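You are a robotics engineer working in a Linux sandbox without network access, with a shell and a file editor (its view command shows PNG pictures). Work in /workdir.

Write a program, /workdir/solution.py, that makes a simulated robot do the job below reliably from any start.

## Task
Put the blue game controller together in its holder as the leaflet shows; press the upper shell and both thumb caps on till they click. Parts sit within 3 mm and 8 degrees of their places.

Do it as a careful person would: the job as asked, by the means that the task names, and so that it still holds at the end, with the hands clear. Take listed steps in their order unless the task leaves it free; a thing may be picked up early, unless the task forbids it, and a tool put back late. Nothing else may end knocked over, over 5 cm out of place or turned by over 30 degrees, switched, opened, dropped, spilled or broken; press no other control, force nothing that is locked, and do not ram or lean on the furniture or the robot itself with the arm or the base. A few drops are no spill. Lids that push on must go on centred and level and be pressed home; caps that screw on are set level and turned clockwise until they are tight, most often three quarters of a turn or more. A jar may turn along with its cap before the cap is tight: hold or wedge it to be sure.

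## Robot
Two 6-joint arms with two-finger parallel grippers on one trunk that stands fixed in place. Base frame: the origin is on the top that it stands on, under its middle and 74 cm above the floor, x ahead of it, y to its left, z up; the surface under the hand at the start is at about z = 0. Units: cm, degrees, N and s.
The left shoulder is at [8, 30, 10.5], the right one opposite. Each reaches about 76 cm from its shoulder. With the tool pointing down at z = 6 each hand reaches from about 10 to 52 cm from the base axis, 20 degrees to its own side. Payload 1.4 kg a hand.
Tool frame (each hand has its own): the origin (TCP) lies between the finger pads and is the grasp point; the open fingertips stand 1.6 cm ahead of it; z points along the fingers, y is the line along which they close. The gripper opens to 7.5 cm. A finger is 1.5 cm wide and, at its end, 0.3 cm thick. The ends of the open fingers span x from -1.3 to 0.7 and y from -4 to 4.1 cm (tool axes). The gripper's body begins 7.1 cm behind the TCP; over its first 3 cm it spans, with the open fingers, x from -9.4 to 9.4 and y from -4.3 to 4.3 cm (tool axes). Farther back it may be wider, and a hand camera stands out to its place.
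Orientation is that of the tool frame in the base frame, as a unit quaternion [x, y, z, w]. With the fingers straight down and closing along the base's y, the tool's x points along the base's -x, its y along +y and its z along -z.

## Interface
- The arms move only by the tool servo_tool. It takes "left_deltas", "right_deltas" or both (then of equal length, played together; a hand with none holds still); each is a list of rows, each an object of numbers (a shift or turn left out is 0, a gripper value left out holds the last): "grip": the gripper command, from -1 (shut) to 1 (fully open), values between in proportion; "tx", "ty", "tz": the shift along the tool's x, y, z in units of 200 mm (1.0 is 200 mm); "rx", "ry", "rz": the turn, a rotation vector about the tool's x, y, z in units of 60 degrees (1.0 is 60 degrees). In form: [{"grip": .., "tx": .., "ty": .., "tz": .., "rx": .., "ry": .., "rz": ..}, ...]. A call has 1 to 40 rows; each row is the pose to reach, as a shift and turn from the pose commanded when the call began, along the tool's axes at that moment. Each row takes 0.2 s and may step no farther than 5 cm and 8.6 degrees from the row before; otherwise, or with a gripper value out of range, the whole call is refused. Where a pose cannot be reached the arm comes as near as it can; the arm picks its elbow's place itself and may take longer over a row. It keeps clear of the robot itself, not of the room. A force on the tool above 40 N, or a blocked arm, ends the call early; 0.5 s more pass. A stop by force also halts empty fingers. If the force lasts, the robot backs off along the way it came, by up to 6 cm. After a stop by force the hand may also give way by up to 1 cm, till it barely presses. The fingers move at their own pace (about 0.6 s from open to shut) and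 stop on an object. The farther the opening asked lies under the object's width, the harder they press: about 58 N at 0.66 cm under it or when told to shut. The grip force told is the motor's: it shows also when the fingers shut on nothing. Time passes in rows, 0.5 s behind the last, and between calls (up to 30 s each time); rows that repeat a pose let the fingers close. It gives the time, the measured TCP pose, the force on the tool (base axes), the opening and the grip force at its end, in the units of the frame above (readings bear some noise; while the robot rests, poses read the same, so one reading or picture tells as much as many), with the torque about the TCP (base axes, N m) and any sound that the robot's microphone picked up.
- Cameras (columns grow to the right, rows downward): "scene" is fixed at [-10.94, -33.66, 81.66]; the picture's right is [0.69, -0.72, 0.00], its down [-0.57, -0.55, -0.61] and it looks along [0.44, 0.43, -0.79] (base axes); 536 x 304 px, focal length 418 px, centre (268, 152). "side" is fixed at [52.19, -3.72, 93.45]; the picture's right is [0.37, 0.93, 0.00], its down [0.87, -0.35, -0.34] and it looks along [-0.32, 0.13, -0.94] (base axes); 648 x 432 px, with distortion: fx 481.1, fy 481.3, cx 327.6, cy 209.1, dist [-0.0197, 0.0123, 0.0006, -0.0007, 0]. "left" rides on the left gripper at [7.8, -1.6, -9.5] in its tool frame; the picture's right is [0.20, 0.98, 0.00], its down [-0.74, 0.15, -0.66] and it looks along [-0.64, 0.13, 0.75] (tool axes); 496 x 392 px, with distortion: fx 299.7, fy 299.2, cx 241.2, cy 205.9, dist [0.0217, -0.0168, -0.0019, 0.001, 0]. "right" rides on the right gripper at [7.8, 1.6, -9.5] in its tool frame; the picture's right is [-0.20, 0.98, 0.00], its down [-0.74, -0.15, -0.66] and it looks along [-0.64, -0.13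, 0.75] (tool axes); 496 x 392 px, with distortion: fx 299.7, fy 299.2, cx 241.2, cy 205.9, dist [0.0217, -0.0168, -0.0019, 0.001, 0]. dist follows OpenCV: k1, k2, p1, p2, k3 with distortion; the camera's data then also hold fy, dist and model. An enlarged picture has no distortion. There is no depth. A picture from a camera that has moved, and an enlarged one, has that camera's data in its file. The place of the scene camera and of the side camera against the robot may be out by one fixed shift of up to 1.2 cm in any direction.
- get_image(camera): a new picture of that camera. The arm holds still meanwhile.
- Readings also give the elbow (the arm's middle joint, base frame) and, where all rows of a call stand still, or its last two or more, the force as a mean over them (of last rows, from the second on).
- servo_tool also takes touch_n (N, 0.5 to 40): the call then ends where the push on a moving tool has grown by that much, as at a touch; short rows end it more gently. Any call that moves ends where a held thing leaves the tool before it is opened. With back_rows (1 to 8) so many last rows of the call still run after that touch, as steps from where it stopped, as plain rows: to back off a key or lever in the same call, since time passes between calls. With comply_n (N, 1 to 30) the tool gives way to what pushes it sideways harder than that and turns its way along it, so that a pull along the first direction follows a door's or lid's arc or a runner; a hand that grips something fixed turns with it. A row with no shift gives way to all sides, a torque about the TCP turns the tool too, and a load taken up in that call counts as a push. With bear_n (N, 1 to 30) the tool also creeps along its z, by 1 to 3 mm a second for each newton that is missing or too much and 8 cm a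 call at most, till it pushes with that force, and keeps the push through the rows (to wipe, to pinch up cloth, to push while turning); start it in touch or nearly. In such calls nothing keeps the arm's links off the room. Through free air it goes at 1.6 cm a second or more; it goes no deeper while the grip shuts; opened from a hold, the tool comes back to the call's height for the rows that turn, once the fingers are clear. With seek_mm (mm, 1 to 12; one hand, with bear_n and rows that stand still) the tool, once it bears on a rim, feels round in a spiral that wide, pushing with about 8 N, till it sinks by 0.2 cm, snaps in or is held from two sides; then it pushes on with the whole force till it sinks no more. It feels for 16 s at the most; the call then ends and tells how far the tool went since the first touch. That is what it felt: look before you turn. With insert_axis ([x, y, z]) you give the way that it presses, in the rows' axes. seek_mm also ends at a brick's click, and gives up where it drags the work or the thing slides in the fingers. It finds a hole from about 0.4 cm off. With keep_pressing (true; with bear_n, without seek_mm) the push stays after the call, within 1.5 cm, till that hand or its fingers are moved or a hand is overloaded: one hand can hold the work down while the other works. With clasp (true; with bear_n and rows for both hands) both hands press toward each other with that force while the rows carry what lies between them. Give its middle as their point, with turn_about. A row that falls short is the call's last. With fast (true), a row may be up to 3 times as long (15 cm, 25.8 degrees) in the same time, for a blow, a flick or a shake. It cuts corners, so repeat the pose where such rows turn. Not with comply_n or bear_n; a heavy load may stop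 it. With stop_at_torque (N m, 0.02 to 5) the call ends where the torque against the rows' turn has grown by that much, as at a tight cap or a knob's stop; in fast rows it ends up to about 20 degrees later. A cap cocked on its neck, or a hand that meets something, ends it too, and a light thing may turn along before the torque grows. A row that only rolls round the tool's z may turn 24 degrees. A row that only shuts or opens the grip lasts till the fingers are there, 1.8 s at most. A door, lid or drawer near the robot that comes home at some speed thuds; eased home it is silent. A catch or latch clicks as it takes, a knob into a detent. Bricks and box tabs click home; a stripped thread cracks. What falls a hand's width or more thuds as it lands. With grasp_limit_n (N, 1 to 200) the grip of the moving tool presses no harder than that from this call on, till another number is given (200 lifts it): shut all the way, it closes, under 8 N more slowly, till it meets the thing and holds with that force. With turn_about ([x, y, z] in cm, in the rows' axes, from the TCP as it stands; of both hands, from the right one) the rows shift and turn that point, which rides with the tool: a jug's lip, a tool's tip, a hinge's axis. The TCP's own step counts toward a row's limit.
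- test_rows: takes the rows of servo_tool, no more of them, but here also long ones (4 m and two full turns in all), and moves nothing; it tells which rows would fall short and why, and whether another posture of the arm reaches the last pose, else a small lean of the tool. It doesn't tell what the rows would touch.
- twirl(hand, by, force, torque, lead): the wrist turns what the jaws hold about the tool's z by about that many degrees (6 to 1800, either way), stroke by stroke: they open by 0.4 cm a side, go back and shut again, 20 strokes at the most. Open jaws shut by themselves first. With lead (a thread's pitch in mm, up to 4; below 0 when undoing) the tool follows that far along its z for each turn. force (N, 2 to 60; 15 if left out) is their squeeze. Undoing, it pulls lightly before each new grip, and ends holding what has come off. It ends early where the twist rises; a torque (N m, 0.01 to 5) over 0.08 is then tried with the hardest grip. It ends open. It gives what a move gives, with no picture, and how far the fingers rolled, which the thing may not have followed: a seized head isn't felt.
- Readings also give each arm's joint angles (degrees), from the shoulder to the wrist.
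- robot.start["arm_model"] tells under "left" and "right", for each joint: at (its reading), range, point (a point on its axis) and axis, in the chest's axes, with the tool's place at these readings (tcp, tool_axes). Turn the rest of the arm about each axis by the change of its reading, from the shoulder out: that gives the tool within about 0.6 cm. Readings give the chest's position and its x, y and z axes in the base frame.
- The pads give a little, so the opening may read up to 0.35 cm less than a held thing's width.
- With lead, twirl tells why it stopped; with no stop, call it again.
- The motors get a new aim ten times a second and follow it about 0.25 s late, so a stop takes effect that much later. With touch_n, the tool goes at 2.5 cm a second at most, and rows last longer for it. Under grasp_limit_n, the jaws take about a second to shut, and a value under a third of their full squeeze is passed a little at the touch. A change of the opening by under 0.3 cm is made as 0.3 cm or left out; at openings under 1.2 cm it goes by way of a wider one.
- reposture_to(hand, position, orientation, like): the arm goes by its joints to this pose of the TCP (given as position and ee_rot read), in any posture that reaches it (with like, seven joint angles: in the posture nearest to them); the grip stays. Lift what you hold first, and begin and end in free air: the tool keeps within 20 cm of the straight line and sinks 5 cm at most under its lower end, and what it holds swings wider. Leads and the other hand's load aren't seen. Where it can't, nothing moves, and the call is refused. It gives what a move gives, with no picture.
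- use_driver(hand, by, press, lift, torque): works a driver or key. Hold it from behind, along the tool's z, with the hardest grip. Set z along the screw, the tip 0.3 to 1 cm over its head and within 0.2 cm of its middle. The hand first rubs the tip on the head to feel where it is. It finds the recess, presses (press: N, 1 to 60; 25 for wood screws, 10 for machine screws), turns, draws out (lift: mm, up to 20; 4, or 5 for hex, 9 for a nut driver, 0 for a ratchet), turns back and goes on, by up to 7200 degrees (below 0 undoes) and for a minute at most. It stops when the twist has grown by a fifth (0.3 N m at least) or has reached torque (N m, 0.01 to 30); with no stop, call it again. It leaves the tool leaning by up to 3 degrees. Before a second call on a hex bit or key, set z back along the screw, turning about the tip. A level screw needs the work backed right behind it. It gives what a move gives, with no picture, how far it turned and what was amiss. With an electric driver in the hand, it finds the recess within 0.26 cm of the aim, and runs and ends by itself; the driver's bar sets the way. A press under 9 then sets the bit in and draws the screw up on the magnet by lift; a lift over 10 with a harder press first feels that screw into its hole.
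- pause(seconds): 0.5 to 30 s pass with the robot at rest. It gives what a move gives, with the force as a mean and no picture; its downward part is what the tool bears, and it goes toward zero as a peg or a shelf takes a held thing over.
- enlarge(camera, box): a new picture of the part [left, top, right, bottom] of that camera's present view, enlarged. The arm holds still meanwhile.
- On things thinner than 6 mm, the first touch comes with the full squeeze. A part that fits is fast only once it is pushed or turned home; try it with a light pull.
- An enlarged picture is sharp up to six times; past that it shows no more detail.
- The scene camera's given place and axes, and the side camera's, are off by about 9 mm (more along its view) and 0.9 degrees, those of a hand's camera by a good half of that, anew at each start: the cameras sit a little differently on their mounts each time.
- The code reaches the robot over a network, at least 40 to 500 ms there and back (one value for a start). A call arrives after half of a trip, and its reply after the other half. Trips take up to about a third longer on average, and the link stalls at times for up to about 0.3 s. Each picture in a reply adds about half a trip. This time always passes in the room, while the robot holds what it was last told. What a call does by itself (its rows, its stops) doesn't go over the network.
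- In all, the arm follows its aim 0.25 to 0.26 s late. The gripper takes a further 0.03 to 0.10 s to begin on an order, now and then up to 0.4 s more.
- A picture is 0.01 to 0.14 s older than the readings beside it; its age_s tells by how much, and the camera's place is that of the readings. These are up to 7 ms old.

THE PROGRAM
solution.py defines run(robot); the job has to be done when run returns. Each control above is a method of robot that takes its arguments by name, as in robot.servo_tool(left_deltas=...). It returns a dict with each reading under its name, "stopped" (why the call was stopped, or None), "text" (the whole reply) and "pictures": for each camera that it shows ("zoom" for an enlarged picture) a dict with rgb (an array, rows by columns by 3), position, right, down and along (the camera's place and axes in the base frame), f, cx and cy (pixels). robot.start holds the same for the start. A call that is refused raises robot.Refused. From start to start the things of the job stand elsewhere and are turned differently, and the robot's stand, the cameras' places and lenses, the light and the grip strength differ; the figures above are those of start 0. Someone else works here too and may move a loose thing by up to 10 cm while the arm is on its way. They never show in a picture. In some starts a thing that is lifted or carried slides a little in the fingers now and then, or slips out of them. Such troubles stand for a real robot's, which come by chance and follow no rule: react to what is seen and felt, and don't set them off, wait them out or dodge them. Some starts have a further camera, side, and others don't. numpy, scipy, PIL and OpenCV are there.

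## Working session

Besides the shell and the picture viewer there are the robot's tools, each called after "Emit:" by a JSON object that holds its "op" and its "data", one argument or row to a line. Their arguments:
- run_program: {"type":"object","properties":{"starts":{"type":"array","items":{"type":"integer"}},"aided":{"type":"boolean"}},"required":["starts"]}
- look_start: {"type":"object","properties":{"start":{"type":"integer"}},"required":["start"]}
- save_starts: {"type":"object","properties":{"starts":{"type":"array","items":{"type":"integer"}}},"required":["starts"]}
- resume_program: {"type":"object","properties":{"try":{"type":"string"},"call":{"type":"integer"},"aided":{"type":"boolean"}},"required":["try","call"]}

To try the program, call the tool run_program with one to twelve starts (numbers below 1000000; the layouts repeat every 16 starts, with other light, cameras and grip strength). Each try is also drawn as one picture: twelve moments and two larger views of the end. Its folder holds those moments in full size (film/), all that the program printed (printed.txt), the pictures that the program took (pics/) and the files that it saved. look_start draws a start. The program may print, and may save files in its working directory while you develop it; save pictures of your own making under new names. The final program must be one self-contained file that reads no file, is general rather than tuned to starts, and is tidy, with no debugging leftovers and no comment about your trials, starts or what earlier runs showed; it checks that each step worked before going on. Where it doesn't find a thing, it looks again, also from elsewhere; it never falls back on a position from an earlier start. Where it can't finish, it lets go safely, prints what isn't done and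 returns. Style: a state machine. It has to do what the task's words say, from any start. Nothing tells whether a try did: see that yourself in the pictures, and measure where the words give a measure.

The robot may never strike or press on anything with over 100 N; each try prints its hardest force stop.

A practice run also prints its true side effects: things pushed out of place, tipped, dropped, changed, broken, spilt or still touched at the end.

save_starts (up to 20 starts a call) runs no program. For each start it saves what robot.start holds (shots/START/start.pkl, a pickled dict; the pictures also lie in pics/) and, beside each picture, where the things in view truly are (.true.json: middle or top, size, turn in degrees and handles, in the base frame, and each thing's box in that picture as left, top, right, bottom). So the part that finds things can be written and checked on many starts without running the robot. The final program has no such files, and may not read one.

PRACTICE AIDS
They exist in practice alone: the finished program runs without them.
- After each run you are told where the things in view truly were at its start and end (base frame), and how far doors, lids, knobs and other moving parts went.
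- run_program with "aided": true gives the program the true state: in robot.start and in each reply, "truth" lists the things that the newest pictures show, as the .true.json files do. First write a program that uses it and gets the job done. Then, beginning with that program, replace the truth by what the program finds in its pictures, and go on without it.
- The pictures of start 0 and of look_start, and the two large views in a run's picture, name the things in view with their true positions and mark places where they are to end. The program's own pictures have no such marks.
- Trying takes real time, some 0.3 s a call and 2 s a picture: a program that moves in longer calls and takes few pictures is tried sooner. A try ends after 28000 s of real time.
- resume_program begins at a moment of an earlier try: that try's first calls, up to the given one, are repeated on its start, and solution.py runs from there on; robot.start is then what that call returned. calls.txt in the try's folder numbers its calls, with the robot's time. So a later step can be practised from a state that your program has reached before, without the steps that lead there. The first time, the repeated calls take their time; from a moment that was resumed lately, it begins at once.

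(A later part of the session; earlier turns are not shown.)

```bash
cd /workdir; grep -vE "^\[[0-9]+ [0-9]+s\]    #" runs/078_start164/log.txt | cut -c1-210 | sed -E 's/grip \[.*//' | awk '/plan battery/&&!s{s=1} s{print}' | head -130
```

```text
[198 471s] == plan battery (t 0)
[198 471s] == search battery (t 0)
[281 801s] == plan battery (t 0)
[281 803s]   move left board cost 1.1 (90, 2.4, [0.0, -0.8]) open 4.0 tool yaw -93 tilt 0 from [36.78 31.44  0.  ] tilt 0 spot (array([17.5, -2.5]), -150, 0)  
[281 803s] == approach battery (t 0)
[285 816s]   move left board cost -1.4 (90, 2.4, [0.0, -0.8]) open 4.0 tool yaw -93 tilt 1 from [36.39 30.79  1.  ] tilt 1 spot (array([17.5, -2.5]), -150, 0)  AT
[286 817s] == come_down battery (t 0)
[296 825s] == grasp battery (t 446)
[299 829s] == set_aside battery (t 449)
[300 831s]   STOP stopped in row 8 (left hand): the held thing left the tool; the commanded pose is now the measured one
[300 831s]   SAYS ['stopped in row 8 (left hand): the held thing left the tool; the commanded pose is now the measured one']
[300 831s] PRINT battery: stopped in row 8 (left hand): the held thing left the tool; the commanded pose is now the measured one
[300 831s] == recover battery (t 452)
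[301 831s] PRINT board: slipped out of the fingers
[301 831s] == plan battery (t 453)
[301 831s] == search battery (t 453)
[318 934s] == plan battery (t 0)
[318 934s] == review battery (t 0)
[323 939s]   reckoned off [-0.06  0.01  0.01] shift [ 0.  0. -0.]
[328 945s]   reckoned off [-0.02 -0.05  0.04] shift [ 0.02 -0.01 -0.03]
[333 963s]   reckoned off [-0.01  0.04 -0.02] shift [ 0.06 -0.02 -0.12]
[333 963s] == next_part battery (t 0)
[333 963s] == plan battery (t 0)
[333 963s]   move left battery cost 0.1 (90, 4.8, [0.0, 0.0]) open 6.4 tool yaw 11 tilt 0 from [35.5  31.79  0.  ] tilt 0 spot None  
[333 963s] == approach battery (t 0)
[337 971s]   move left battery cost -2.4 (90, 4.8, [0.0, 0.0]) open 6.4 tool yaw 11 tilt 0 from [35.06 31.28  0.  ] tilt 0 spot None  AT
[338 972s] == come_down battery (t 0)
[348 979s] == grasp battery (t 525)
[351 983s] == carry battery (t 529)
[355 991s]   miss [-0.46  0.01  4.73  0.14 -0.29 -0.03] F [-0.8  0.1  0.7] 
[355 991s] == insert battery (t 0)
[359 998s]   miss [-0.06 -0.3   2.67  0.36 -1.4  -0.25] F [-0.6 -1.5 15.3] 
[362 1002s]   miss [ 0.   -0.37  2.68 -0.55 -0.79  0.24] F [-2.   0.4 21. ] 
[365 1011s]   miss [ 0.05 -0.43  2.69 -1.11 -1.1   0.43] F [-0.6 -0.9 26. ] 
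[366 1014s]   STOP stopped in row 1 (left hand): the force on the tool passed its limit at 40 N (the readings are from after the stop); the commanded pose is now the measured one
[366 1014s]   SAYS ['stopped in row 1 (left hand): the force on the tool passed its limit at 40 N (the readings are from after the stop); the commanded pose is now the measured one']
[366 1014s] PRINT battery: stopped in row 1 (left hand): the force on the tool passed its limit at 40 N (the readings are from after the stop); the commanded pose is now the measured one
[366 1014s] == recover battery (t 544)
[368 1016s] == set_aside battery (t 547)
[378 1028s] == plan battery (t 559)
[378 1028s] == review battery (t 559)
[383 1033s]   reckoned off [-0.06  0.    0.01] shift [ 0.    0.   -0.01]
[388 1036s]   reckoned off [-0.02 -0.05  0.04] shift [ 0.01 -0.   -0.03]
[393 1044s]   reckoned off [-0.01  0.04 -0.02] shift [ 0.06 -0.02 -0.11]
[393 1045s] == next_part battery (t 0)
[393 1045s] == plan battery (t 0)
[393 1045s]   move left battery cost 0.3 (90, 4.8, [0.0, 0.0]) open 6.4 tool yaw -30 tilt 0 from [40.   37.51  0.  ] tilt 0 spot None  
[393 1045s] == approach battery (t 0)
[397 1050s]   move left battery cost -2.2 (90, 4.8, [0.0, 0.0]) open 6.4 tool yaw -31 tilt 0 from [39.95 37.64 -0.  ] tilt 0 spot None  AT
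[398 1051s] == come_down battery (t 0)
[408 1056s] == grasp battery (t 590)
[411 1059s] == carry battery (t 594)
[415 1065s]   miss [ 0.21  0.27  4.43 -0.18 -0.08  0.64] F [ 3.6 -0.7  0.7] 
[415 1065s] == insert battery (t 0)
[419 1071s]   miss [ 0.31  0.05  2.67 -0.43  1.81  0.4 ] F [ 3.8 -0.2 16.6] 
[422 1074s] PRINT battery: it has shifted in the fingers
[422 1074s] == recover battery (t 0)
[424 1078s] == set_aside battery (t 607)
[435 1088s] == plan battery (t 620)
[435 1088s] == review battery (t 620)
[440 1092s]   reckoned off [-0.05 -0.02  0.01] shift [ 0.  0. -0.]
[445 1096s]   reckoned off [-0.02 -0.05  0.04] shift [ 0.02 -0.01 -0.04]
[450 1101s]   reckoned off [-0.01  0.04 -0.02] shift [ 0.06 -0.02 -0.12]
[450 1101s] == next_part battery (t 0)
[450 1101s] == plan battery (t 0)
[450 1101s]   move left battery cost 0.2 (90, 4.8, [0.0, 0.0]) open 6.4 tool yaw -30 tilt 0 from [37.59 29.96  0.  ] tilt 0 spot None  
[450 1101s] == approach battery (t 0)
[454 1108s]   move left battery cost -2.3 (90, 4.8, [0.0, 0.0]) open 6.4 tool yaw -32 tilt 0 from [37.56 29.86  0.  ] tilt 0 spot None  AT
[455 1109s] == come_down battery (t 0)
[463 1114s] == grasp battery (t 646)
[466 1117s] == carry battery (t 650)
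[470 1123s]   miss [ 0.2   0.24  4.75 -0.29 -1.83  0.35] F [-1.3  1.4 -0.7] 
[470 1123s] == insert battery (t 0)
[474 1129s]   miss [ 0.45 -0.24  2.6  -0.6   6.75  0.  ] F [ 4.2 -1.3 13.8] 
[477 1133s] PRINT battery: it has shifted in the fingers
[477 1133s] == recover battery (t 0)
[479 1138s] == set_aside battery (t 664)
[490 1147s] == plan battery (t 677)
[490 1147s] == review battery (t 677)
[495 1151s]   reckoned off [-0.06 -0.    0.02] shift [ 0.  0. -0.]
[500 1155s]   reckoned off [-0.02 -0.05  0.04] shift [ 0.02 -0.01 -0.03]
[505 1159s]   reckoned off [-0.01  0.04 -0.02] shift [ 0.06 -0.02 -0.12]
[505 1159s] == next_part battery (t 0)
[505 1159s] == plan battery (t 0)
[505 1159s]   move left battery cost 0.2 (90, 4.8, [0.0, 0.0]) open 6.4 tool yaw -30 tilt 0 from [37.37 27.57  0.  ] tilt 0 spot None  
[505 1159s] == approach battery (t 0)
[509 1163s]   move left battery cost -2.3 (90, 4.8, [0.0, 0.0]) open 6.4 tool yaw -33 tilt 0 from [37.23 27.43 -0.  ] tilt 0 spot None  AT
[510 1164s] == come_down battery (t 0)
[520 1168s] == grasp battery (t 706)
[523 1171s] == carry battery (t 710)
[527 1175s]   miss [-0.08  0.06  4.61 -0.01  0.26  0.15] F [0.2 0.5 0.1] 
[527 1175s] == insert battery (t 0)
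[531 1180s]   miss [ 0.32 -0.07  1.7  -0.56 -0.39  0.31] F [0.5 0.5 6.1] 
[534 1184s]   miss [ 0.31 -0.08  1.54 -0.34  5.25 -0.  ] F [ 2.8 -2.3  8.4] 
[537 1188s]   miss [ 0.47  0.05  0.32  0.14 -1.78 -0.12] F [ 3.  -1.1  5. ] 
[540 1193s]   miss [ 0.47  0.05  0.34  0.45 -1.13 -0.08] F [ 3.8 -1.6  3.6] 
[544 1200s]   miss [ 0.33  0.03  0.33  0.07 -0.9   0.2 ] F [ 5.2 -1.9  8.2] 
[548 1207s]   miss [ 0.21  0.06  0.33  0.1  -0.62  0.3 ] F [ 2.9 -1.   8.6] 
[552 1213s]   miss [ 0.22  0.06  0.33 -0.22 -1.27  0.49] F [6.5 0.  9.4] 
[556 1219s]   miss [ 0.02  0.06  0.1  -0.25 -0.24  0.19] F [1.9 1.  6.9] 
[556 1219s] == release battery (t 0)
[560 1225s] == inspect battery (t 745)
[563 1227s]   reckoned off [-0.    0.03  0.06] shift [-0. -0.  0.]
[563 1227s] == next_part battery (t 0)
[563 1227s] == plan board (t 0)
[563 1227s] == search board (t 0)
[572 1245s] == plan board (t 0)
[572 1246s]   move left board cost 3.7 (90, 2.4, [0.0, -0.8]) open 4.0 tool yaw -83 tilt 2 from [30.69 12.72  1.94] tilt 2 spot None  
[572 1246s] == approach board (t 0)
[576 1256s]   move left board cost -1.2 (90, 2.4, [0.0, -0.8]) open 4.0 tool yaw -83 tilt 2 from [30.95 12.78  2.16] tilt 2 spot None  AT
[577 1256s] == come_down board (t 0)
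[587 1267s] == grasp board (t 788)
[590 1273s] == carry board (t 792)
[594 1280s]   miss [ 0.27 -0.1   3.5  -1.44 -1.54  0.07] F [ 3.6 -2.4  1.4] 
[594 1280s] == insert board (t 0)
[598 1286s]   miss [ 0.09  0.18  0.9   0.15 -0.16  0.62] F [-0.1 -0.1  1.2] 
[601 1290s]   miss [ 0.03  0.08  0.78  0.14 -0.16  0.09] F [-4.3  2.2 -0.2] 
[604 1294s]   miss [ 0.04  0.07  0.84  0.14 -0.23  0.08] F [-4.4  4.  -1.5] 
[608 1300s]   miss [ 0.    0.    0.    0.14 -0.   -0.29] F [-3.   1.1  2.5] 
[608 1300s] == release board (t 0)
[612 1305s] == inspect board (t 818)
[615 1307s]   reckoned off [ 0.06 -0.05 -0.  ] shift [-0.   -0.    0.01]
[615 1307s] == next_part board (t 0)
[615 1307s] == plan key row (t 0)
[615 1308s]   move right key row cost 0.7 (90, 4.39, [0.0, 0.0]) open 6.0 tool yaw -33 tilt 0 from [29.16 -5.75  0.  ] tilt 0 spot (array([22.5,  0. ]), 0, 0)  
[615 1308s] == approach key row (t 0)
[621 1314s]   move left key row cost 2.0 (0, 0.84, [0.0, 0.0]) open 2.4 tool yaw 53 tilt 0 from [28.2 -5.8 -0. ] tilt 0 spot None  
[621 1314s] == approach key row (t 0)
[627 1319s]   move left key row cost -1.4 (0, 0.84, [0.0, 0.0]) open 2.4 tool yaw 56 tilt 0 from [27.93 -5.64 -0.  ] tilt 0 spot None  AT
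[628 1319s] == come_down key row (t 0)
```

View /workdir/runs/078_start164/film.png

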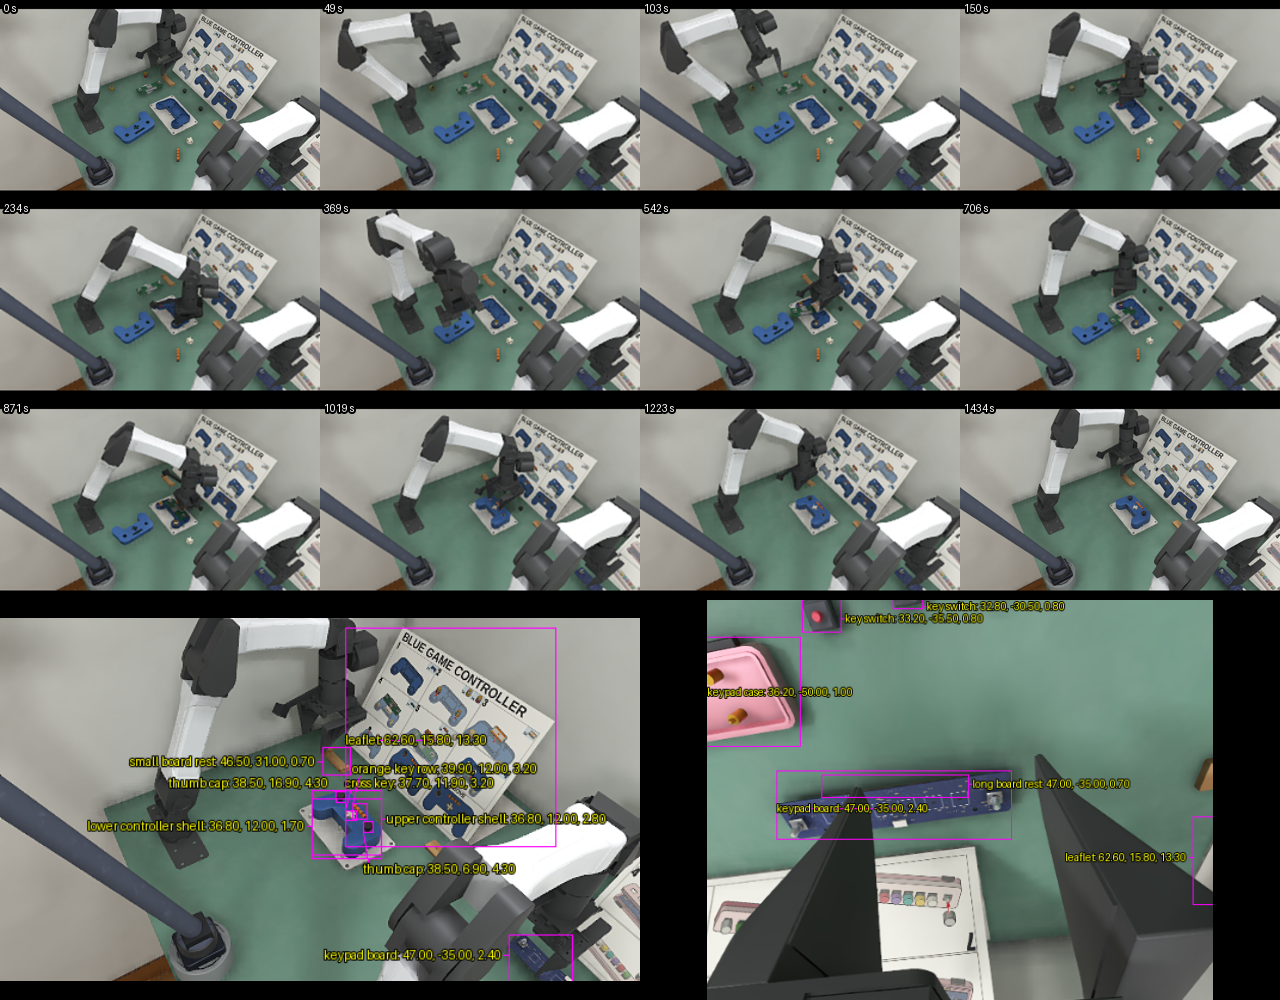

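```bash
cd /workdir && cat src/h_bench.py
```

```text
# ---------------------------------------------------------------- the bench and what lies on it

CELL, CLUTTER_HEIGHT = 0.5, 3.2
CELLS = np.stack(np.meshgrid(np.arange(-10, 72, CELL), np.arange(-55, 90, CELL), [0.0], indexing="ij"), -1)[:, :, 0]
EMPTY_HOLDER = joined([(PLATE, np.eye(4)), (LOWER_SHELL, np.eye(4))])
FACING_YAW = -90.0


def at_cells(grid, points):
    index = np.round((points[..., :2] - CELLS[0, 0, :2]) / CELL).astype(int)
    return grid[tuple(np.moveaxis(np.clip(index, 0, np.array(grid.shape) - 1), -1, 0))]


def in_sight(view, cells, solids, slant):
    """Which cells a view shows, at less than `slant` degrees from straight above."""
    pixels, depth = view.project(cells)
    eye = view.pose[:3, 3]
    shown = view.holds(pixels, 4) & (depth > 1)
    shown &= np.linalg.norm(cells[..., :2] - eye[:2], axis=-1) < eye[2] * np.tan(np.radians(slant))
    for solid in solids:
        shown[shown] = ~solid.hides(eye, cells[shown], 0.4)
    return shown


class TopView:
    """A view laid out on the table's cells, with its colours told against the table's."""

    def __init__(self, view, shown):
        colours = opponent(view.sample(view.project(CELLS)[0]))
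        greenest = np.quantile(colours[shown, 1], 0.6)
        table = np.median(colours[shown & (colours[..., 1] <= greenest)], axis=0)
        light, red, yellow = np.moveaxis(colours - table, -1, 0)
        self.view, self.shown = view, shown
        grey = (red > 0.08) & (yellow > -0.3)
        self.tints = {"warm": (red > 0.25) & (yellow > 0.3), "blue": yellow < -0.3,
                      "green": (red < -0.11) & (yellow > -0.2), "light": grey & (light > 0.15),
                      "dark": grey & (light < -0.22) & (yellow < 0.2)}
        self.bare = (np.hypot(red, yellow) < 0.11) & (light < 0.3) & ~self.tints["dark"]

    def blobs(self, tint, height):
        """Middle, area and length of each patch of a tint, for things of about this height."""
        mask = ndimage.binary_closing(self.tints[tint] & self.shown, np.ones((3, 3)))
        labels, count = ndimage.label(mask, np.ones((3, 3)))
        for label in range(1, count + 1):
            cells = CELLS[labels == label]
            middle = self.view.on_plane(self.view.project(cells.mean(0))[0], height)[0]
            yield middle, len(cells) * CELL ** 2, 2 * np.linalg.norm(cells - cells.mean(0), axis=1).max()


class Clutter:
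    """The cells on which something stands, as one obstacle."""

    def __init__(self, taken):
        self.distance = ndimage.distance_transform_edt(~taken) * CELL

    def gaps(self, points):
        return np.maximum(at_cells(self.distance, points), points[..., 2] - CLUTTER_HEIGHT)


class Bench:
    """What is known about the holder, the parts and the table round them."""

    def __init__(self, link):
        self.left, self.right = Hand(link, "left"), Hand(link, "right")
        self.cameras = [Camera(link, name) for name in ("scene", "side") if name in link.start["pictures"]]
        self.parts = controller_parts()
        self.shell, self.built = self.parts[0], {"lower shell"}
        self.free, self.taken = np.zeros((2, *CELLS.shape[:2]), bool)
        self.holder = self.leaflet = self.relief = self.furniture = self.table = None

    # ------------------------------------------------ the holder

    def find_holder(self, camera):
        """Look for the lower shell on its plate."""
        view = camera.look()
        shown = in_sight(view, CELLS, [], 72) & (np.abs(CELLS[..., 0] - 30) < 25) & (np.abs(CELLS[..., 1] - 10) < 50)
        if shown.sum() < 400:
            return False
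        yaws = FACING_YAW + np.arange(-30, 31, 5)
        fits = [best_fit(camera.look(middle, 28), EMPTY_HOLDER, [flat(*middle[:2], 0, yaw) for yaw in yaws],
                         3.0, (1, 1, *camera.doubt, 6), camera.in_front())
                for middle, area, _ in TopView(view, shown).blobs("blue", RIM) if area > 30]
        best = max(fits, key=lambda fit: fit.score, default=None)
        if best is not None and best.score > 0.3:
            self.put_holder(flat(*best.pose[:2, 3], 0, yaw_of(best.pose)))
        return self.holder is not None

    def put_holder(self, T):
        self.holder, self.furniture = T, furniture(T, self.leaflet)
        local = apply(inv(T), CELLS)
        self.table = (local[..., 0] > -31.5) & (np.abs(local[..., 1] + 3) < 40)
        self.table &= np.all([solid.gaps(CELLS) > 0 for solid in self.furniture], axis=0)
        self.relief = Relief(self.assembly()[0], T)

    def find_leaflet(self, hand):
        """See how the leaflet stands behind the holder."""
        guesses = [self.holder @ flat(0, LEAFLET_SETBACK, 0, yaw) for yaw in range(-6, 7, 2)]
        fit = best_fit(hand.look(), leaflet_mesh(), guesses, 6.0, (2, 2, 0.2, 1, 1, 3), hand.in_front())
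        if fit.score > 0.45 and fit.doubt[:2].max() < 0.6:
            self.leaflet = flat(*fit.pose[:2, 3], 0, yaw_of(fit.pose))
            self.put_holder(self.holder)

    def set_built(self, part, built):
        """Note whether a part is in its seat.  The lower shell takes along what is built into it."""
        self.built = self.built | {part.name} if built else self.built - {part.name}
        self.relief, part.pose = Relief(self.assembly()[0], self.holder), None
        self.shell.mesh = shell_with(self.contents())

    def contents(self):
        return [part for part in self.parts[1:] if part.name in self.built]

    def exposed(self):
        """The built parts that nothing covers or holds fast: the lower shell, then the others from the top down."""
        inside = [part for part in self.contents()[::-1] if part.name != "battery" or "board" not in self.built]
        if "lower shell" not in self.built:
            return []
        return [self.shell] if "upper shell" in self.built else [self.shell, *inside]

    def overlook(self, yaw, back=0.0):
        """A tool pose from which the hand camera shows the controller or, from farther `back`, the whole holder.
        Where the wrist doesn't bend that far, it lies lower and nearer to the arm's base."""
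        arm, above = self.left.arm, self.holder @ flat(0, 0, 13, yaw - FACING_YAW) @ DOWN @ pose((back, 0, 0))
        inward = np.r_[(arm.base - above[:2, 3]) / arm.distance(above), -0.4]
        options = (pose(way * inward) @ above for way in np.arange(0, 8, 0.5))
        return next((T for T in options if arm.solve(T, margin=1.5) is not None), above)

    def over_holder(self, point, margin=0.0):
        return bounds(PLATE, self.holder).gaps(np.r_[point[:2], -2.0]) < margin

    def assembly(self, names=None):
        """The named things in the holder (or else all of them) as one mesh, and the others as placed meshes."""
        things = {"plate": (PLATE, np.eye(4))}
        if "lower shell" in self.built:
            things["lower shell"] = LOWER_SHELL, np.eye(4)
            things.update({part.name: (part.mesh, part.seat) for part in self.contents()})
        names = [name for name in names or () if name in things] or list(things)
        return (joined([things[name] for name in names]),
                [(mesh, self.holder @ T) for name, (mesh, T) in things.items() if name not in names])

    def assembly_height(self):
        return self.assembly()[0].points[:, 2].max()

    def sight_holder(self, camera, view, radius):
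        """Fit the holder, if the view shows it."""
        corners = apply(self.holder, OUTLINE @ np.eye(2, 3))
        if in_sight(view, corners, self.blinds(camera), 66).mean() < 0.5:
            return None
        mesh, front = self.assembly()[0], camera.in_front()
        guess = sweep(view, mesh, [self.holder @ flat(yaw=yaw) for yaw in (-6, -3, 0, 3, 6)], radius, front)
        if not guess:
            return None
        fit = close_fit([view], mesh, guess[0][1], (1, 1, *camera.doubt, 4), front)
        return fit if fit.score > 0.42 else None

    # ------------------------------------------------ the parts

    def blinds(self, camera):
        """Solids that hide the table from a camera."""
        return self.furniture + (gripper_solids(camera.pose, camera.opening) if isinstance(camera, Hand) else [])

    def surroundings(self, camera, view, point):
        """The placed meshes that a view may show round a part at a point."""
        holder = self.assembly()[0], self.holder
        if self.over_holder(point, 0.5):
            return camera.in_front() + [backdrop(view, *holder)]
        return camera.in_front() + [holder] * int(self.over_holder(point, 5.0))

    def lies_flat(self, part, T, leeway=1.0):
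        on_table = T[2, 3] < 0.75 * leeway or not part.broad
        return tilt_of(T) < 5.5 * leeway and on_table and not self.over_holder(apply(T, part.middle))

    @staticmethod
    def slack(camera, part, tilt=None):
        """How far a part may seem to be off.  A small one that stands on the table tells little of the hand's tilt."""
        spin = 0.01 if part.round else 6
        if tilt is not None:
            return 1, 1, 0.1 * tilt, tilt, tilt, spin
        tilts = camera.doubt[1:] if part.broad else np.maximum(camera.doubt[1:] - 1.2, 0.1)
        return 1, 1, camera.doubt[0], *tilts, spin

    def locate(self, camera, view, part, near, radius, anyhow=False):
        """Fit a part within a radius of a point: upright, or else leaning on something.  If it has
        fallen, or may lie `anyhow`, also tipped over.  On the holder it has to stand out from what is built."""
        others, height = self.surroundings(camera, view, near), self.relief.height(near)
        on_table = not self.over_holder(near)

        def fit(poses, point, reach, tilt=None, tries=3):
            guesses = poses if point is None else [flat(*point[:2], height) @ T for T in poses]
            best = best_fit(view, part.mesh, guesses, reach, self.slack(camera, part, tilt), others, tries)
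            if not on_table:
                best.likeness -= 3 * np.clip(0.06 - novelty(view, part.mesh, best.pose, others), 0, 0.1)
            return best

        upright, askew = fit(part.upright, near, radius), []
        if on_table and upright.likeness > 0.65:
            return upright
        if part.broad or part.fallen or not on_table:
            leaning = [part.resting(upright.pose[:3, :3] @ turn((x, y, 0)))
                       for x, y in itertools.product((-14, 0, 14), repeat=2)]
            askew.append(fit(leaning, apply(upright.pose, part.middle), 1.0, 8))
        if part.tipped and (part.fallen or anyhow):
            askew.append(fit(part.tipped, near, radius, 8, 5))
            upright = likest([upright, fit(part.upright, apply(askew[-1].pose, part.middle), 1.0)])
        if part.pose is not None and not self.lies_flat(part, part.pose):
            askew.append(fit([part.pose], None, radius / 2, 8))
        best = likest(askew or [upright])
        better = best.likeness > upright.likeness + 0.06 * on_table and not self.lies_flat(part, best.pose)
        return best if better else upright

    def missing(self):
        """The parts that aren't known to lie anywhere; of two that look alike only the first."""
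        unknown = [part for part in self.parts if part.name not in self.built and part.pose is None]
        return [part for k, part in enumerate(unknown) if all(part.mesh is not other.mesh for other in unknown[:k])]

    def lose(self, part, seen_at=None):
        """Note that a part may now lie anywhere and anyhow."""
        part.pose = seen_at
        for other in self.parts:
            other.fallen |= other.mesh is part.mesh

    def search(self, camera):
        """Look for the missing parts on the table in a camera's view."""
        view = camera.look()
        holder = self.sight_holder(camera, view, 5.0)
        with camera.from_afar():
            if holder is not None:
                camera.anchor(holder, self.holder)
                view.pose = self.holder @ inv(holder.pose) @ view.pose
            shown = in_sight(view, CELLS, self.blinds(camera) + [bounds(PLATE, self.holder)], 66) & self.table
            if shown.sum() >= 200:
                self.sort_out(camera, TopView(view, shown))
                self.chart(camera, view)

    def sort_out(self, camera, top):
        """Go through the blobs in a view that may be missing parts."""
        for tint in top.tints:
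            for middle, area, length in top.blobs(tint, 1.0):
                parts = [part for part in self.missing() if part.tint == tint and length < 25
                         and 1 / (1 + part.fallen) <= area / part.areas[0] and area / part.areas[1] <= 1 + part.fallen]
                known = [apply(part.pose, part.middle) for part in self.lying() if part.tint == tint]
                if parts and all(norm(point[:2] - middle[:2]) > 2.0 for point in known):
                    size = max(norm(part.size) for part in parts)
                    self.identify(camera, parts, middle, 1.0 + max(size / 8, (length - size) / 2))

    def search_holder(self, camera, part, first):
        """Look over the holder bit by bit for a part that has fallen on it, beginning near a point."""
        span = 4.0 if part.broad else 2.5
        spots = apply(self.holder, [(x, y, 1.5) for x in np.linspace(span - 10, 10 - span, round(10 / span))
                                    for y in np.linspace(span - 7.2, 7.2 - span, round(7.2 / span))])
        fits = []
        for spot in sorted(spots, key=lambda spot: norm(spot - first)):
            fit = self.locate(camera, camera.look(spot, norm(part.size) + 2 * span), part, spot, span)
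            if part.shown_by(fit) and not self.is_built(part, fit.pose):
                fits.append(fit)
                if fit.likeness > 0.62:
                    break
        if fits:
            self.found(part, likest(fits).pose)

    def found(self, part, T):
        """Note where a part lies.  Seen from afar, it may seem to float or to be sunk in the table."""
        low = apply(T, part.outline)[:, 2].min()
        part.pose = flat(*T[:2, 3], 0, yaw_of(T)) if self.lies_flat(part, T) else raised(T, max(-low, 0.0))

    def is_built(self, part, T):
        """Whether what has been taken for a part is really a like one in its seat."""
        return any(other.name in self.built and other.resembles(part)
                   and norm((apply(self.holder @ other.seat, other.middle) - apply(T, part.middle))[:2]) < 1.2
                   for other in self.parts)

    def identify(self, camera, parts, middle, radius):
        """Take a closer look at a blob that may be one of some parts."""
        view = camera.look(middle, max(norm(part.size) for part in parts) + 2 * radius)
        rivals = [part for part in self.parts if part.name not in self.built
                  and (part in parts or part.resembles(parts[0]) and part.mesh is not parts[0].mesh)]
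        fit, part = max(((self.locate(camera, view, part, middle, radius), part) for part in rivals),
                        key=lambda pair: pair[0].likeness)
        if part in parts and part.shown_by(fit):
            self.found(part, fit.pose)

    def lying_on(self, part):
        """A part that lies on top of this one, if any."""
        points = apply(part.pose, part.outline)
        return next((other for other in self.lying(part)
                     if apply(other.pose, other.outline)[:, 2].mean() > points[:, 2].mean() + 0.5
                     and (bounds(other.mesh, other.pose).gaps(points) < -0.4).mean() > 0.08), None)

    def lying(self, but=None):
        return [part for part in self.parts if part.pose is not None and part is not but]

    # ------------------------------------------------ room on the table

    def things(self, but=None):
        """Solids round the holder and the parts."""
        shell = block(self.holder, (*OUTLINE.min(0), -5), (*OUTLINE.max(0), self.assembly_height()))
        return [bounds(PLATE, self.holder), shell] + [bounds(part.mesh, part.pose) for part in self.lying(but)]

    def chart(self, camera, view, held=()):
        """Note which cells a hand's view shows bare and which taken by things that aren't known."""
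        shown = in_sight(view, CELLS, self.blinds(camera) + self.things() + list(held), 58) & self.table
        if isinstance(camera, Hand) and shown.sum() > 200:
            bare = ndimage.binary_closing(TopView(view, shown).bare | ~shown, border_value=1)
            self.free[shown], self.taken[shown] = bare[shown], ~bare[shown]

    def covered_by(self, part):
        return np.zeros_like(self.free) if part.pose is None else bounds(part.mesh, part.pose).gaps(CELLS) < 1.2

    def room(self, hand, part=None):
        """The obstacles for a hand: the fixed ones, and the loose ones too if it is to handle a part."""
        loose = []
        if part is not None:
            loose = self.things(part)[2:] + [self.relief, Clutter(self.taken & ~self.covered_by(part) | ~self.table)]
        return Room(hand, self.right if hand is self.left else self.left, self.furniture, loose)

    def elbow_room(self, part, free, own_place):
        """For each cell, the distance to the nearest one that isn't free for the part."""
        free = np.where(self.covered_by(part), own_place, free) & self.table
        free &= np.all([thing.gaps(CELLS) > 0 for thing in self.things(part)], axis=0)
        return ndimage.distance_transform_edt(ndimage.binary_closing(free)) * CELL

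    def viewpoint(self, unseen):
        """The hand and pose that show the most of the unseen cells, and all the cells that they show."""
        cells, options = CELLS[unseen][::8], []
        for hand in (self.left, self.right):
            room = self.room(hand)
            for (radius, height, pitch), bearing, roll in itertools.product(
                    ((14, 12, 5), (24, 12, 0), (34, 12, 0), (44, 12, 0), (24, 20, 18), (34, 20, 18)),
                    range(-80, 81, 16), (-105, -70, -35, 0, 35, 70, 105)):
                T = room.waypoint(radius, bearing, 0, height) @ pose(rotation=turn((0, -pitch, 0)) @ turn((0, 0, roll)))
                T = T @ pose(rotation=turn((0, 15 * (abs(roll) > 60), 0)))
                options.append((self.shows(hand, T, cells).sum() * (1.0 if hand is self.left else 0.6), hand, T, room))
        for gain, hand, T, room in sorted(options, key=lambda option: -option[0]):
            if gain > 12 and room.cost(T, FULL_OPENING, 0.0) < 5 and room.route(T, FULL_OPENING):
                return hand, T, self.shows(hand, T, CELLS)
        return None

    def shows(self, hand, T, cells):
        hand.lens.pose = T @ hand.mount
        blinds = self.furniture[:2] + [bounds(LOWER_SHELL, raised(self.holder, 1.0))] + gripper_solids(T, FULL_OPENING)
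        return in_sight(hand.lens, cells, blinds, 55)

    def work_area(self, extra=0.0):
        """The cells within reach on which parts may lie: ahead of the robot, from the wall to the next station."""
        reach = np.min([np.linalg.norm(CELLS[..., :2] - hand.arm.base, axis=-1) for hand in (self.left, self.right)], 0)
        station = (apply(inv(self.holder), CELLS)[..., 0] < 40 + extra) & (CELLS[..., 0] > 8 - extra)
        return self.table & station & (reach > 7) & (reach < 60)
```

```bash
cd /workdir && grep -vE "^\[[0-9]+ [0-9]+s\]    #" runs/078_start171/log.txt | cut -c1-230 | sed -E 's/err \[.*//' | awk '/plan yellow/&&!s{s=1} /plan battery/{exit} s{print}' | head -70; ls runs/078_start164/f | awk -F_ '{print $1, $2, $3}' | sed -n '1,2p' ; grep -nE "^\[(30[0-9]|31[0-9]|32[0-3]) " runs/078_start164/log.txt | cut -c1-170 | head -50
```

```text
[111 336s] == plan yellow motor (t 0)
[111 337s]   move left yellow motor cost 0.6 (90, 1.98, [0.0, 0.0]) open 3.6 tool yaw 90 tilt 0 from [38.74 53.83  0.  ] tilt 0 spot None  
[111 337s] == approach yellow motor (t 0)
[115 342s]   move left yellow motor cost -1.9 (90, 1.98, [0.0, 0.0]) open 3.6 tool yaw 90 tilt 0 from [38.78 53.86 -0.  ] tilt 0 spot None  AT
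[116 342s] == come_down yellow motor (t 0)
[126 350s] == grasp yellow motor (t 150)
[129 354s] == carry yellow motor (t 154)
[133 362s]   miss [ 0.1  -0.18  4.86  1.03 -0.74  0.09] F [ 1.6 -0.3  1.1] grip [ 0.02  0.15 -0.03  1.13 -0.82  0.  ] 
[133 362s] == insert yellow motor (t 0)
[137 368s]   miss [-0.09 -0.05  0.79 -0.09  0.22 -0.39] F [-1.9 -0.8  0.4] grip [ 0.02  0.14 -0.03  0.95 -0.82  0.  ] 
[140 376s]   miss [-0.    0.    0.78 -0.1   0.27 -0.13] F [-2.1  0.7 -1.2] grip [ 0.02  0.14 -0.03  0.89 -0.84  0.  ] 
[144 384s]   miss [ 0.1   0.04  0.29  0.19 -2.39 -0.38] F [2.3 0.7 6. ] grip [ 0.01  0.21 -0.03  3.51 -0.55  0.02] 
[148 394s] PRINT yellow motor: it has shifted in the fingers
[148 394s] == recover yellow motor (t 0)
[150 398s] == set_aside yellow motor (t 178)
[151 401s]   STOP stopped in row 13 (left hand): the arm was blocked; the commanded pose is now the measured one
[151 401s]   SAYS ['the left forearm leant on something, up to 10 N', 'stopped in row 13 (left hand): the arm was blocked; the commanded pose is now the measured one']
[151 401s] PRINT yellow motor: stopped in row 13 (left hand): the arm was blocked; the commanded pose is now the measured one
[151 401s] == recover yellow motor (t 182)
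[153 403s] == set_aside yellow motor (t 184)
[155 404s]   SAYS ['left hand out of reach, approached as far as the arm can: row 1 (row 1: joint 4 at its end (1 is at the shoulder); short by 0.4 cm and 1.0 degrees)']
[158 407s]   SAYS ['the left forearm leant on something, up to 5 N']
[165 413s] == plan yellow motor (t 197)
[165 413s] == review yellow motor (t 197)
[170 418s]   reckoned off [-0.04  0.01  0.  ] shift [ 0.  0. -0.]
[175 424s]   reckoned off [-0.02  0.01  0.01] shift [ 0.03  0.02 -0.07]
[175 424s] == next_part yellow motor (t 0)
[175 424s] == plan yellow motor (t 0)
[175 424s]   move left yellow motor cost 0.0 (90, 1.98, [0.0, 0.0]) open 3.6 tool yaw 45 tilt 0 from [27.59 55.1   0.  ] tilt 0 spot None  
[175 424s] == approach yellow motor (t 0)
[179 428s]   move left yellow motor cost -2.5 (90, 1.98, [0.0, 0.0]) open 3.6 tool yaw 45 tilt 0 from [27.5  55.26 -0.  ] tilt 0 spot None  AT
[180 428s] == come_down yellow motor (t 0)
[190 434s] == grasp yellow motor (t 221)
[193 438s] == carry yellow motor (t 224)
[197 442s]   miss [ 0.06  0.32  4.96  0.94 -1.08  0.32] F [2.1 0.4 1.1] grip [-0.06  0.12  0.01  0.8   1.65 -0.01] 
[197 442s] == insert yellow motor (t 0)
[201 450s]   miss [-0.25  0.05  0.83 -0.08  0.33 -0.01] F [-0.9 -0.1 -1.4] grip [-0.06  0.11  0.03  0.71  1.7  -0.  ] 
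[204 456s]   miss [-0.05  0.    0.83 -0.28  0.21 -0.1 ] F [-4.2 -0.3 -0.1] grip [-0.05  0.1   0.03  0.6   1.47 -0.  ] 
[208 463s]   miss [ 0.14 -0.03  0.23 -0.13 -1.48 -0.36] F [1.3 0.  4.4] grip [-0.06  0.13  0.04  2.01  1.56 -0.02] 
[212 469s]   miss [ 0.18 -0.04  0.39 -1.43 -4.82  0.02] F [-1.3  0.9  6.9] grip [-0.02  0.23  0.02  6.38  0.39 -0.1 ] 
[216 481s] PRINT yellow motor: it has shifted in the fingers
[216 481s] == recover yellow motor (t 0)
[218 486s] == set_aside yellow motor (t 252)
[229 497s] == plan yellow motor (t 266)
[229 497s] == review yellow motor (t 266)
[234 504s]   reckoned off [-0.03 -0.04  0.  ] shift [ 0.  0. -0.]
[239 511s]   reckoned off [-0.03  0.01  0.01] shift [ 0.03  0.02 -0.08]
[239 511s] == next_part yellow motor (t 0)
[239 511s] == plan yellow motor (t 0)
[239 512s]   move left yellow motor cost 0.0 (90, 1.98, [0.0, 0.0]) open 3.6 tool yaw 45 tilt 0 from [27.52 55.04  0.  ] tilt 0 spot None  
[239 512s] == approach yellow motor (t 0)
[243 516s]   move left yellow motor cost -2.5 (90, 1.98, [0.0, 0.0]) open 3.6 tool yaw 45 tilt 0 from [27.5  55.13 -0.  ] tilt 0 spot None  AT
[244 516s] == come_down yellow motor (t 0)
[254 525s] == grasp yellow motor (t 290)
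[257 528s] == carry yellow motor (t 294)
[261 537s]   miss [-0.01  0.08  4.67  0.9  -0.63  0.46] F [ 2.   1.2 -0.3] grip [-0.02  0.12  0.07  1.05  0.38  0.  ] 
[261 537s] == insert yellow motor (t 0)
[265 545s]   miss [ 0.09 -0.2   0.89 -0.09 -0.19 -0.14] F [-3.9 -0.9 -1. ] grip [-0.02  0.12  0.07  0.91  0.32  0.  ] 
[268 550s]   miss [ 0.04 -0.07  0.88 -0.25 -0.15 -0.21] F [ 0.6 -0.4  0.7] grip [-0.01  0.11  0.07  0.87  0.19 -0.  ] 
[272 557s]   miss [ 0.11 -0.01  0.28 -0.02 -1.95 -0.33] F [2.4 0.1 5.6] grip [-0.02  0.17  0.08  2.95  0.4  -0.  ] 
[276 563s]   miss [ 0.09  0.03 -0.01  0.03 -0.82  0.29] F [ 1.1 -0.1  3. ] grip [-0.02  0.18  0.08  3.45  0.5  -0.  ] 
[276 563s] == release yellow motor (t 0)
[280 568s] == inspect yellow motor (t 317)
[283 572s]   reckoned off [-0.02  0.02 -0.01] shift [ 0.04  0.01 -0.09]
[283 573s] == next_part yellow motor (t 0)
001 top.pkl 
001 top.png 
208:[300 831s]   STOP stopped in row 8 (left hand): the held thing left the tool; the commanded pose is now the measured one
209:[300 831s]   SAYS ['stopped in row 8 (left hand): the held thing left the tool; the commanded pose is now the measured one']
210:[300 831s] PRINT battery: stopped in row 8 (left hand): the held thing left the tool; the commanded pose is now the measured one
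211:[300 831s] == recover battery (t 452)
212:[301 831s] PRINT board: slipped out of the fingers
213:[301 831s] == plan battery (t 453)
214:[301 831s] == search battery (t 453)
215:[303 836s]    #200 sight_holder assembly score 0.60 n 1140 at [37.82 12.77  0.06] yaw -90.2 tilt 0.8 moved [ 0.05  0.18  0.06 -0.66  0.5   0.15] 
216:[304 848s]    #202 locate board score 0.22 n 243 at [31.37 14.37  0.01] yaw 144.1 tilt 0.0 moved [-0.01  0.02  0.01 -0.01  0.    1.56] left
217:[307 861s]    #204 sight_holder assembly score 0.69 n 349 at [38.62 13.33 -0.46] yaw -89.3 tilt 0.4 moved [ 0.47 -0.08 -0.46 -0.26 -0.3   1.08] 
218:[308 867s]    #206 locate battery score 0.28 n 283 at [ 25.94 -41.1    0.13] yaw 90.2 tilt 1.7 moved [-0.09  0.27  0.13  0.93  1.41  0.2 ] left
219:[309 875s]    #207 locate battery score 0.30 n 307 at [48.84 -2.26  0.01] yaw 89.7 tilt 0.2 moved [-0.02  0.08  0.01 -0.03 -0.16 -7.81] left
220:[312 890s]    #209 sight_holder assembly score 0.68 n 813 at [36.92 12.46 -0.82] yaw -91.2 tilt 1.1 moved [ 0.    0.2  -0.82 -0.73 -0.8  -0.88] 
221:[313 904s]    #211 locate board score 0.23 n 439 at [28.96 15.02 -0.02] yaw -157.3 tilt 0.2 moved [-0.12  0.08 -0.02 -0.18 -0.16  0.17] left
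222:[314 914s]    #213 sight_holder assembly score 0.71 n 150 at [36.98 12.55 -0.05] yaw -90.5 tilt 0.1 moved [ 0.05  0.02 -0.05 -0.04  0.12 -0.17] 
223:[315 918s]    #215 locate battery score 0.17 n 188 at [-4.22  3.73  0.02] yaw 89.6 tilt 0.1 moved [ 0.08 -0.46  0.02 -0.13  0.06 -0.43] scene
224:[316 924s]    #216 locate battery score 0.15 n 204 at [13.57 40.39  0.11] yaw 55.7 tilt 0.5 moved [ 0.   -0.13  0.11  0.48 -0.23  3.22] scene
225:[317 929s]    #217 locate battery score 0.10 n 277 at [ 26.97 -17.65  -0.1 ] yaw 50.5 tilt 0.3 moved [ 0.11  0.04 -0.1  -0.26 -0.06 -2.02] scene
226:[318 934s]    #218 locate battery score 0.89 n 206 at [35.5  31.79 -0.65] yaw 101.4 tilt 0.3 moved [  0.43   0.63  -0.65   0.03   0.27 -11.06] scene
227:[318 934s] == plan battery (t 0)
228:[318 934s] == review battery (t 0)
229:[323 939s]    #219 anchor_at_guides assembly score 0.82 n 471 at [36.92 13.1  -0.23] yaw -90.6 tilt 1.5 moved [-0.01  0.58 -0.23  0.86  1.21 -0.29] 
230:[323 939s]    #220 examine lower shell score 0.66 n 1097 at [36.87 12.53  0.62] yaw -90.3 tilt 0.1 moved [-0.06  0.    0.02  0.    0.11  0.03] 
231:[323 939s]   reckoned off [-0.06  0.01  0.01] shift [ 0.  0. -0.]
```

```bash
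cd /workdir && cat src/f_room.py && sed -n 148,160p runs/078_start171/calls.txt | cut -c1-200; grep -l "leant" runs/0[3-7]*_start*/log.txt
```

```text
# ---------------------------------------------------------------- what is in the way

class Solid:
    """A convex obstacle: the hull of some corners."""

    def __init__(self, corners):
        planes = np.unique(ConvexHull(corners).equations.round(5), axis=0)
        self.normals, self.offsets = planes[:, :3], -planes[:, 3]

    def gaps(self, points):
        return (points @ self.normals.T - self.offsets).max(-1)

    def hides(self, eye, points, margin):
        """Whether the line of sight to each point comes closer than `margin`."""
        outside = self.normals @ eye - self.offsets - margin
        rate = (points - eye) @ self.normals.T
        share = -outside / np.where(np.abs(rate) < 1e-6, 1e-6, rate)
        enters = np.where(rate <= -1e-6, share, 0).max(-1)
        leaves = np.where(rate > -1e-6, share, 1).min(-1)
        return np.maximum(enters, 0) < np.minimum(leaves, 1)


class Relief:
    """A placed mesh as an obstacle that follows its shape as seen from above."""

    STEP, CORNER, SHAPE = 0.2, np.array([-13.0, -10.0, 0.0]), np.array([131, 101, 36])

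    def __init__(self, mesh, T):
        self.to_local = inv(T)
        self.heights = np.full(self.SHAPE[:2], -1.0, np.float32)
        faces = mesh.points[mesh.faces]
        for face in faces[np.argsort(faces[..., 2].max(1))]:
            cv2.fillConvexPoly(self.heights, self.index(face)[:, [1, 0]].copy(), face[:, 2].max())
        outside = self.STEP * np.arange(self.SHAPE[2]) > self.heights[..., None]
        self.distance = self.STEP * (ndimage.distance_transform_edt(outside) - ndimage.distance_transform_edt(~outside))

    def index(self, local):
        return np.clip(np.round((local - self.CORNER) / self.STEP), 0, self.SHAPE - 1).astype(np.int32)

    def gaps(self, points):
        local = apply(self.to_local, points)
        index = self.index(local)
        within, beyond = self.distance[tuple(index.T)], np.linalg.norm(local - self.CORNER - self.STEP * index, axis=1)
        return np.where(beyond < self.STEP, within, np.hypot(within, beyond))

    def height(self, point):
        """How high a thing rests that lies about a point."""
        around = self.index(apply(self.to_local, point) + np.c_[circle(0.8), np.zeros(20)])
        return max(float(np.median(self.heights[around[:, 0], around[:, 1]])), 0.0)


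def block(T, low, high):
    return Solid(apply(T, list(itertools.product(*zip(low, high)))))


def bounds(mesh, T):
    """The box round a placed mesh, drawn down into the table."""
    corners = apply(T, list(itertools.product(*zip(mesh.points.min(0), mesh.points.max(0)))))
    return Solid(np.vstack([corners, corners - (0, 0, 5)]))


def furniture(holder, leaflet):
    """The fixed things of the station, which is laid out round the holder: its leaflet and the next
    station's, the side wall, and the robot's camera pole.  A leaflet that wasn't seen is given more room."""
    def stand(T, margin):
        section = [(-2 - margin, -5), (10.8 - margin, 26.5), (20, 26.5), (20, -5)]
        return Solid(apply(T, [(x, y, z) for x in (-21 - margin, 21 + margin) for y, z in section]))

    own = stand(holder @ flat(0, LEAFLET_SETBACK), 1.0) if leaflet is None else stand(leaflet, 0.0)
    return [own, stand(holder @ flat(62, LEAFLET_SETBACK), 1.0),
            block(holder, (-60, -99, -9), (-33.5, 99, 150)), block(np.eye(4), (-4.5, -4.5, -9), (4.5, 4.5, 40))]


def lowest_tip(tool, opening):
    return apply(tool, [(x, y * opening / 2, FINGER_TIP) for x in (0.7, -0.44) for y in (1, -1)])[:, 2].min()


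def gripper_solids(tool, opening):
    fingers = np.split(apply(tool, finger_mesh(opening).points), 2)
    return [Solid(finger) for finger in fingers] + [block(tool, (-9.4, -6.2, -12), (0.2, 6.2, -6))]


class Room:
    """Judges poses and finds routes for one hand, while the other one waits at home."""

    def __init__(self, hand, other_hand, fixed, loose):
        self.hand, self.arm, self.fixed, self.loose = hand, hand.arm, fixed, loose
        self.other = other_hand.arm.balls(other_hand.home_joints, FULL_OPENING)[::2]
        self.base = Solid([(x, y, z) for x, y in circle(5.0, *self.arm.base, 10) for z in (-5, 18)])

    def gaps(self, joints, tool, opening):
        """The least gaps in cm to the fixed and to the loose things.  The gripper's body is given
        more room from the loose ones than the fingertips, as the hand's tilt is unsure."""
        balls = self.arm.balls(joints, opening, tool)
        centres, radii = balls[:, :3], balls[:, 3]
        apart = cdist(centres, self.other[:, :3]) - radii[:, None] - self.other[:, 3]
        above = (centres[:, 2] - radii)[radii > 0]
        own_base = (self.base.gaps(centres) - radii)[len(LINK_RADII):]
        fixed = [(thing.gaps(centres) - radii).min() for thing in self.fixed]
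        sway = np.clip(0.15 * (np.linalg.norm(centres - tool[:3, 3], axis=1) - 5), 0, 1.1)
        loose = [(thing.gaps(centres) - np.maximum(radii, sway)).min() for thing in self.loose]
        return min(apart.min() - 2, above.min() + 1, own_base.min(), *fixed), min([9.0] + loose)

    def cost(self, tool, opening, rise):
        """How awkward it is to come down on a tool pose from `rise` above it; inf if it can't be done."""
        total = 0.0
        for T in (tool, backed(tool, rise)):
            joints = self.arm.solve(T)
            if joints is None:
                return np.inf
            fixed, loose = self.gaps(joints, T, opening)
            if fixed < -0.3 or lowest_tip(T, opening) < 0.1:
                return np.inf
            spare = np.minimum(joints - self.arm.range[:, 0], self.arm.range[:, 1] - joints).min()
            total += (max(3.0 - fixed, 0) ** 3 + 60 * (fixed < 0.3) + 20 * max(0.8 - loose, 0) ** 2
                      + (max(12 - spare, 0) / 5) ** 2 + (joints[-1] / 120) ** 2 + (max(20 - joints[2], 0) / 5) ** 2)
        return total

    def leg(self, first, second):
        """Poses and joint angles on the way between two (pose, joints) stops, at an even climb."""
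        (A, a), (B, b) = first, second
        count = 1
        while True:
            shares = np.arange(count + 1) / count
            joints = [a + share * (b - a) for share in shares]
            poses = [self.arm.chain(q)[0] for q in joints]
            ends = step_between(poses[0], A), step_between(poses[-1], B)
            poses = [nudged(T, ends[0] + share * (ends[1] - ends[0])) for T, share in zip(poses, shares)]
            for T, share in zip(poses, shares):
                T[2, 3] = A[2, 3] + share * (B[2, 3] - A[2, 3])
            steps = [step_between(S, T) for S, T in zip(poses, poses[1:])]
            excess = max(max(norm(s[:3]) / 3.5, norm(s[3:]) / 7.5) for s in steps)
            if excess <= 1:
                return list(zip(poses, joints))[1:]
            count = int(count * excess) + 1

    def detours(self, ends):
        """Lists of poses by way of which the hand may go between two (pose, joints) stops."""
        height = max(T[2, 3] for T, _ in ends)
        bearings = [self.arm.bearing(T) for T, _ in ends]
        rolls = [joints[-1] for _, joints in ends]
        yield []
        for radius in (34, 28, 40):
            first, last = (self.waypoint(radius, bearing, roll, height) for bearing, roll in zip(bearings, rolls))
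            yield from ([first], [last], [first, last])
            for bearing in (np.mean(bearings), -20, -40):
                yield [self.waypoint(radius, bearing, 0, height)]
                yield [first, *(self.waypoint(radius, bearing, roll, height) for roll in rolls), last]
        for distance, direction in itertools.product((5, 10), range(0, 360, 45)):
            first, last = (pose(turn((0, 0, direction))[:, 0] * distance) @ T for T, _ in ends)
            yield from ([first], [last], [first, last])

    def route(self, goal, opening):
        """Poses that lead to the goal clear of the fixed things, or None."""
        ends = [(self.hand.pose, self.hand.joints), (goal, self.arm.solve(goal, margin=0.0))]
        if ends[1][1] is None:
            return None
        wanted = min([1.8] + [self.gaps(joints, T, opening)[0] for T, joints in ends]) - 0.3
        best, widest = None, min(wanted - 0.3, 0.3)
        for detour in self.detours(ends):
            stops = [ends[0], *((T, self.arm.solve(T, margin=0.0)) for T in detour), ends[1]]
            if any(joints is None for _, joints in stops):
                continue
            way = [step for pair in zip(stops, stops[1:]) for step in self.leg(*pair)]
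            gap = min(self.gaps(joints, T, opening)[0] for T, joints in way)
            if gap > widest:
                best, widest = [T for T, _ in way], gap
            if widest >= wanted:
                break
        return best

    def waypoint(self, radius, bearing, roll, height):
        """The tool pointing straight down from a wrist at this radius and bearing."""
        wrist = apply(inv(self.arm.tool), self.arm.points[-1])
        return (flat(*self.arm.base, height, bearing) @ flat(radius, yaw=roll * self.arm.axes[-1, 2])
                @ DOWN @ pose((-wrist[0], -wrist[1], 0)))



148 173.7 s enlarge
149 176.5 s servo_tool
150 178.4 s servo_tool
151 182.2 s servo_tool
152 183.2 s servo_tool
153 184.1 s servo_tool
154 185.2 s servo_tool
155 186.1 s servo_tool
156 186.3 s get_image
157 186.7 s enlarge
158 188.5 s servo_tool
159 189.4 s servo_tool
160 190.3 s servo_tool
runs/037_start16/log.txt
runs/053_start122/log.txt
runs/078_start171/log.txt
```

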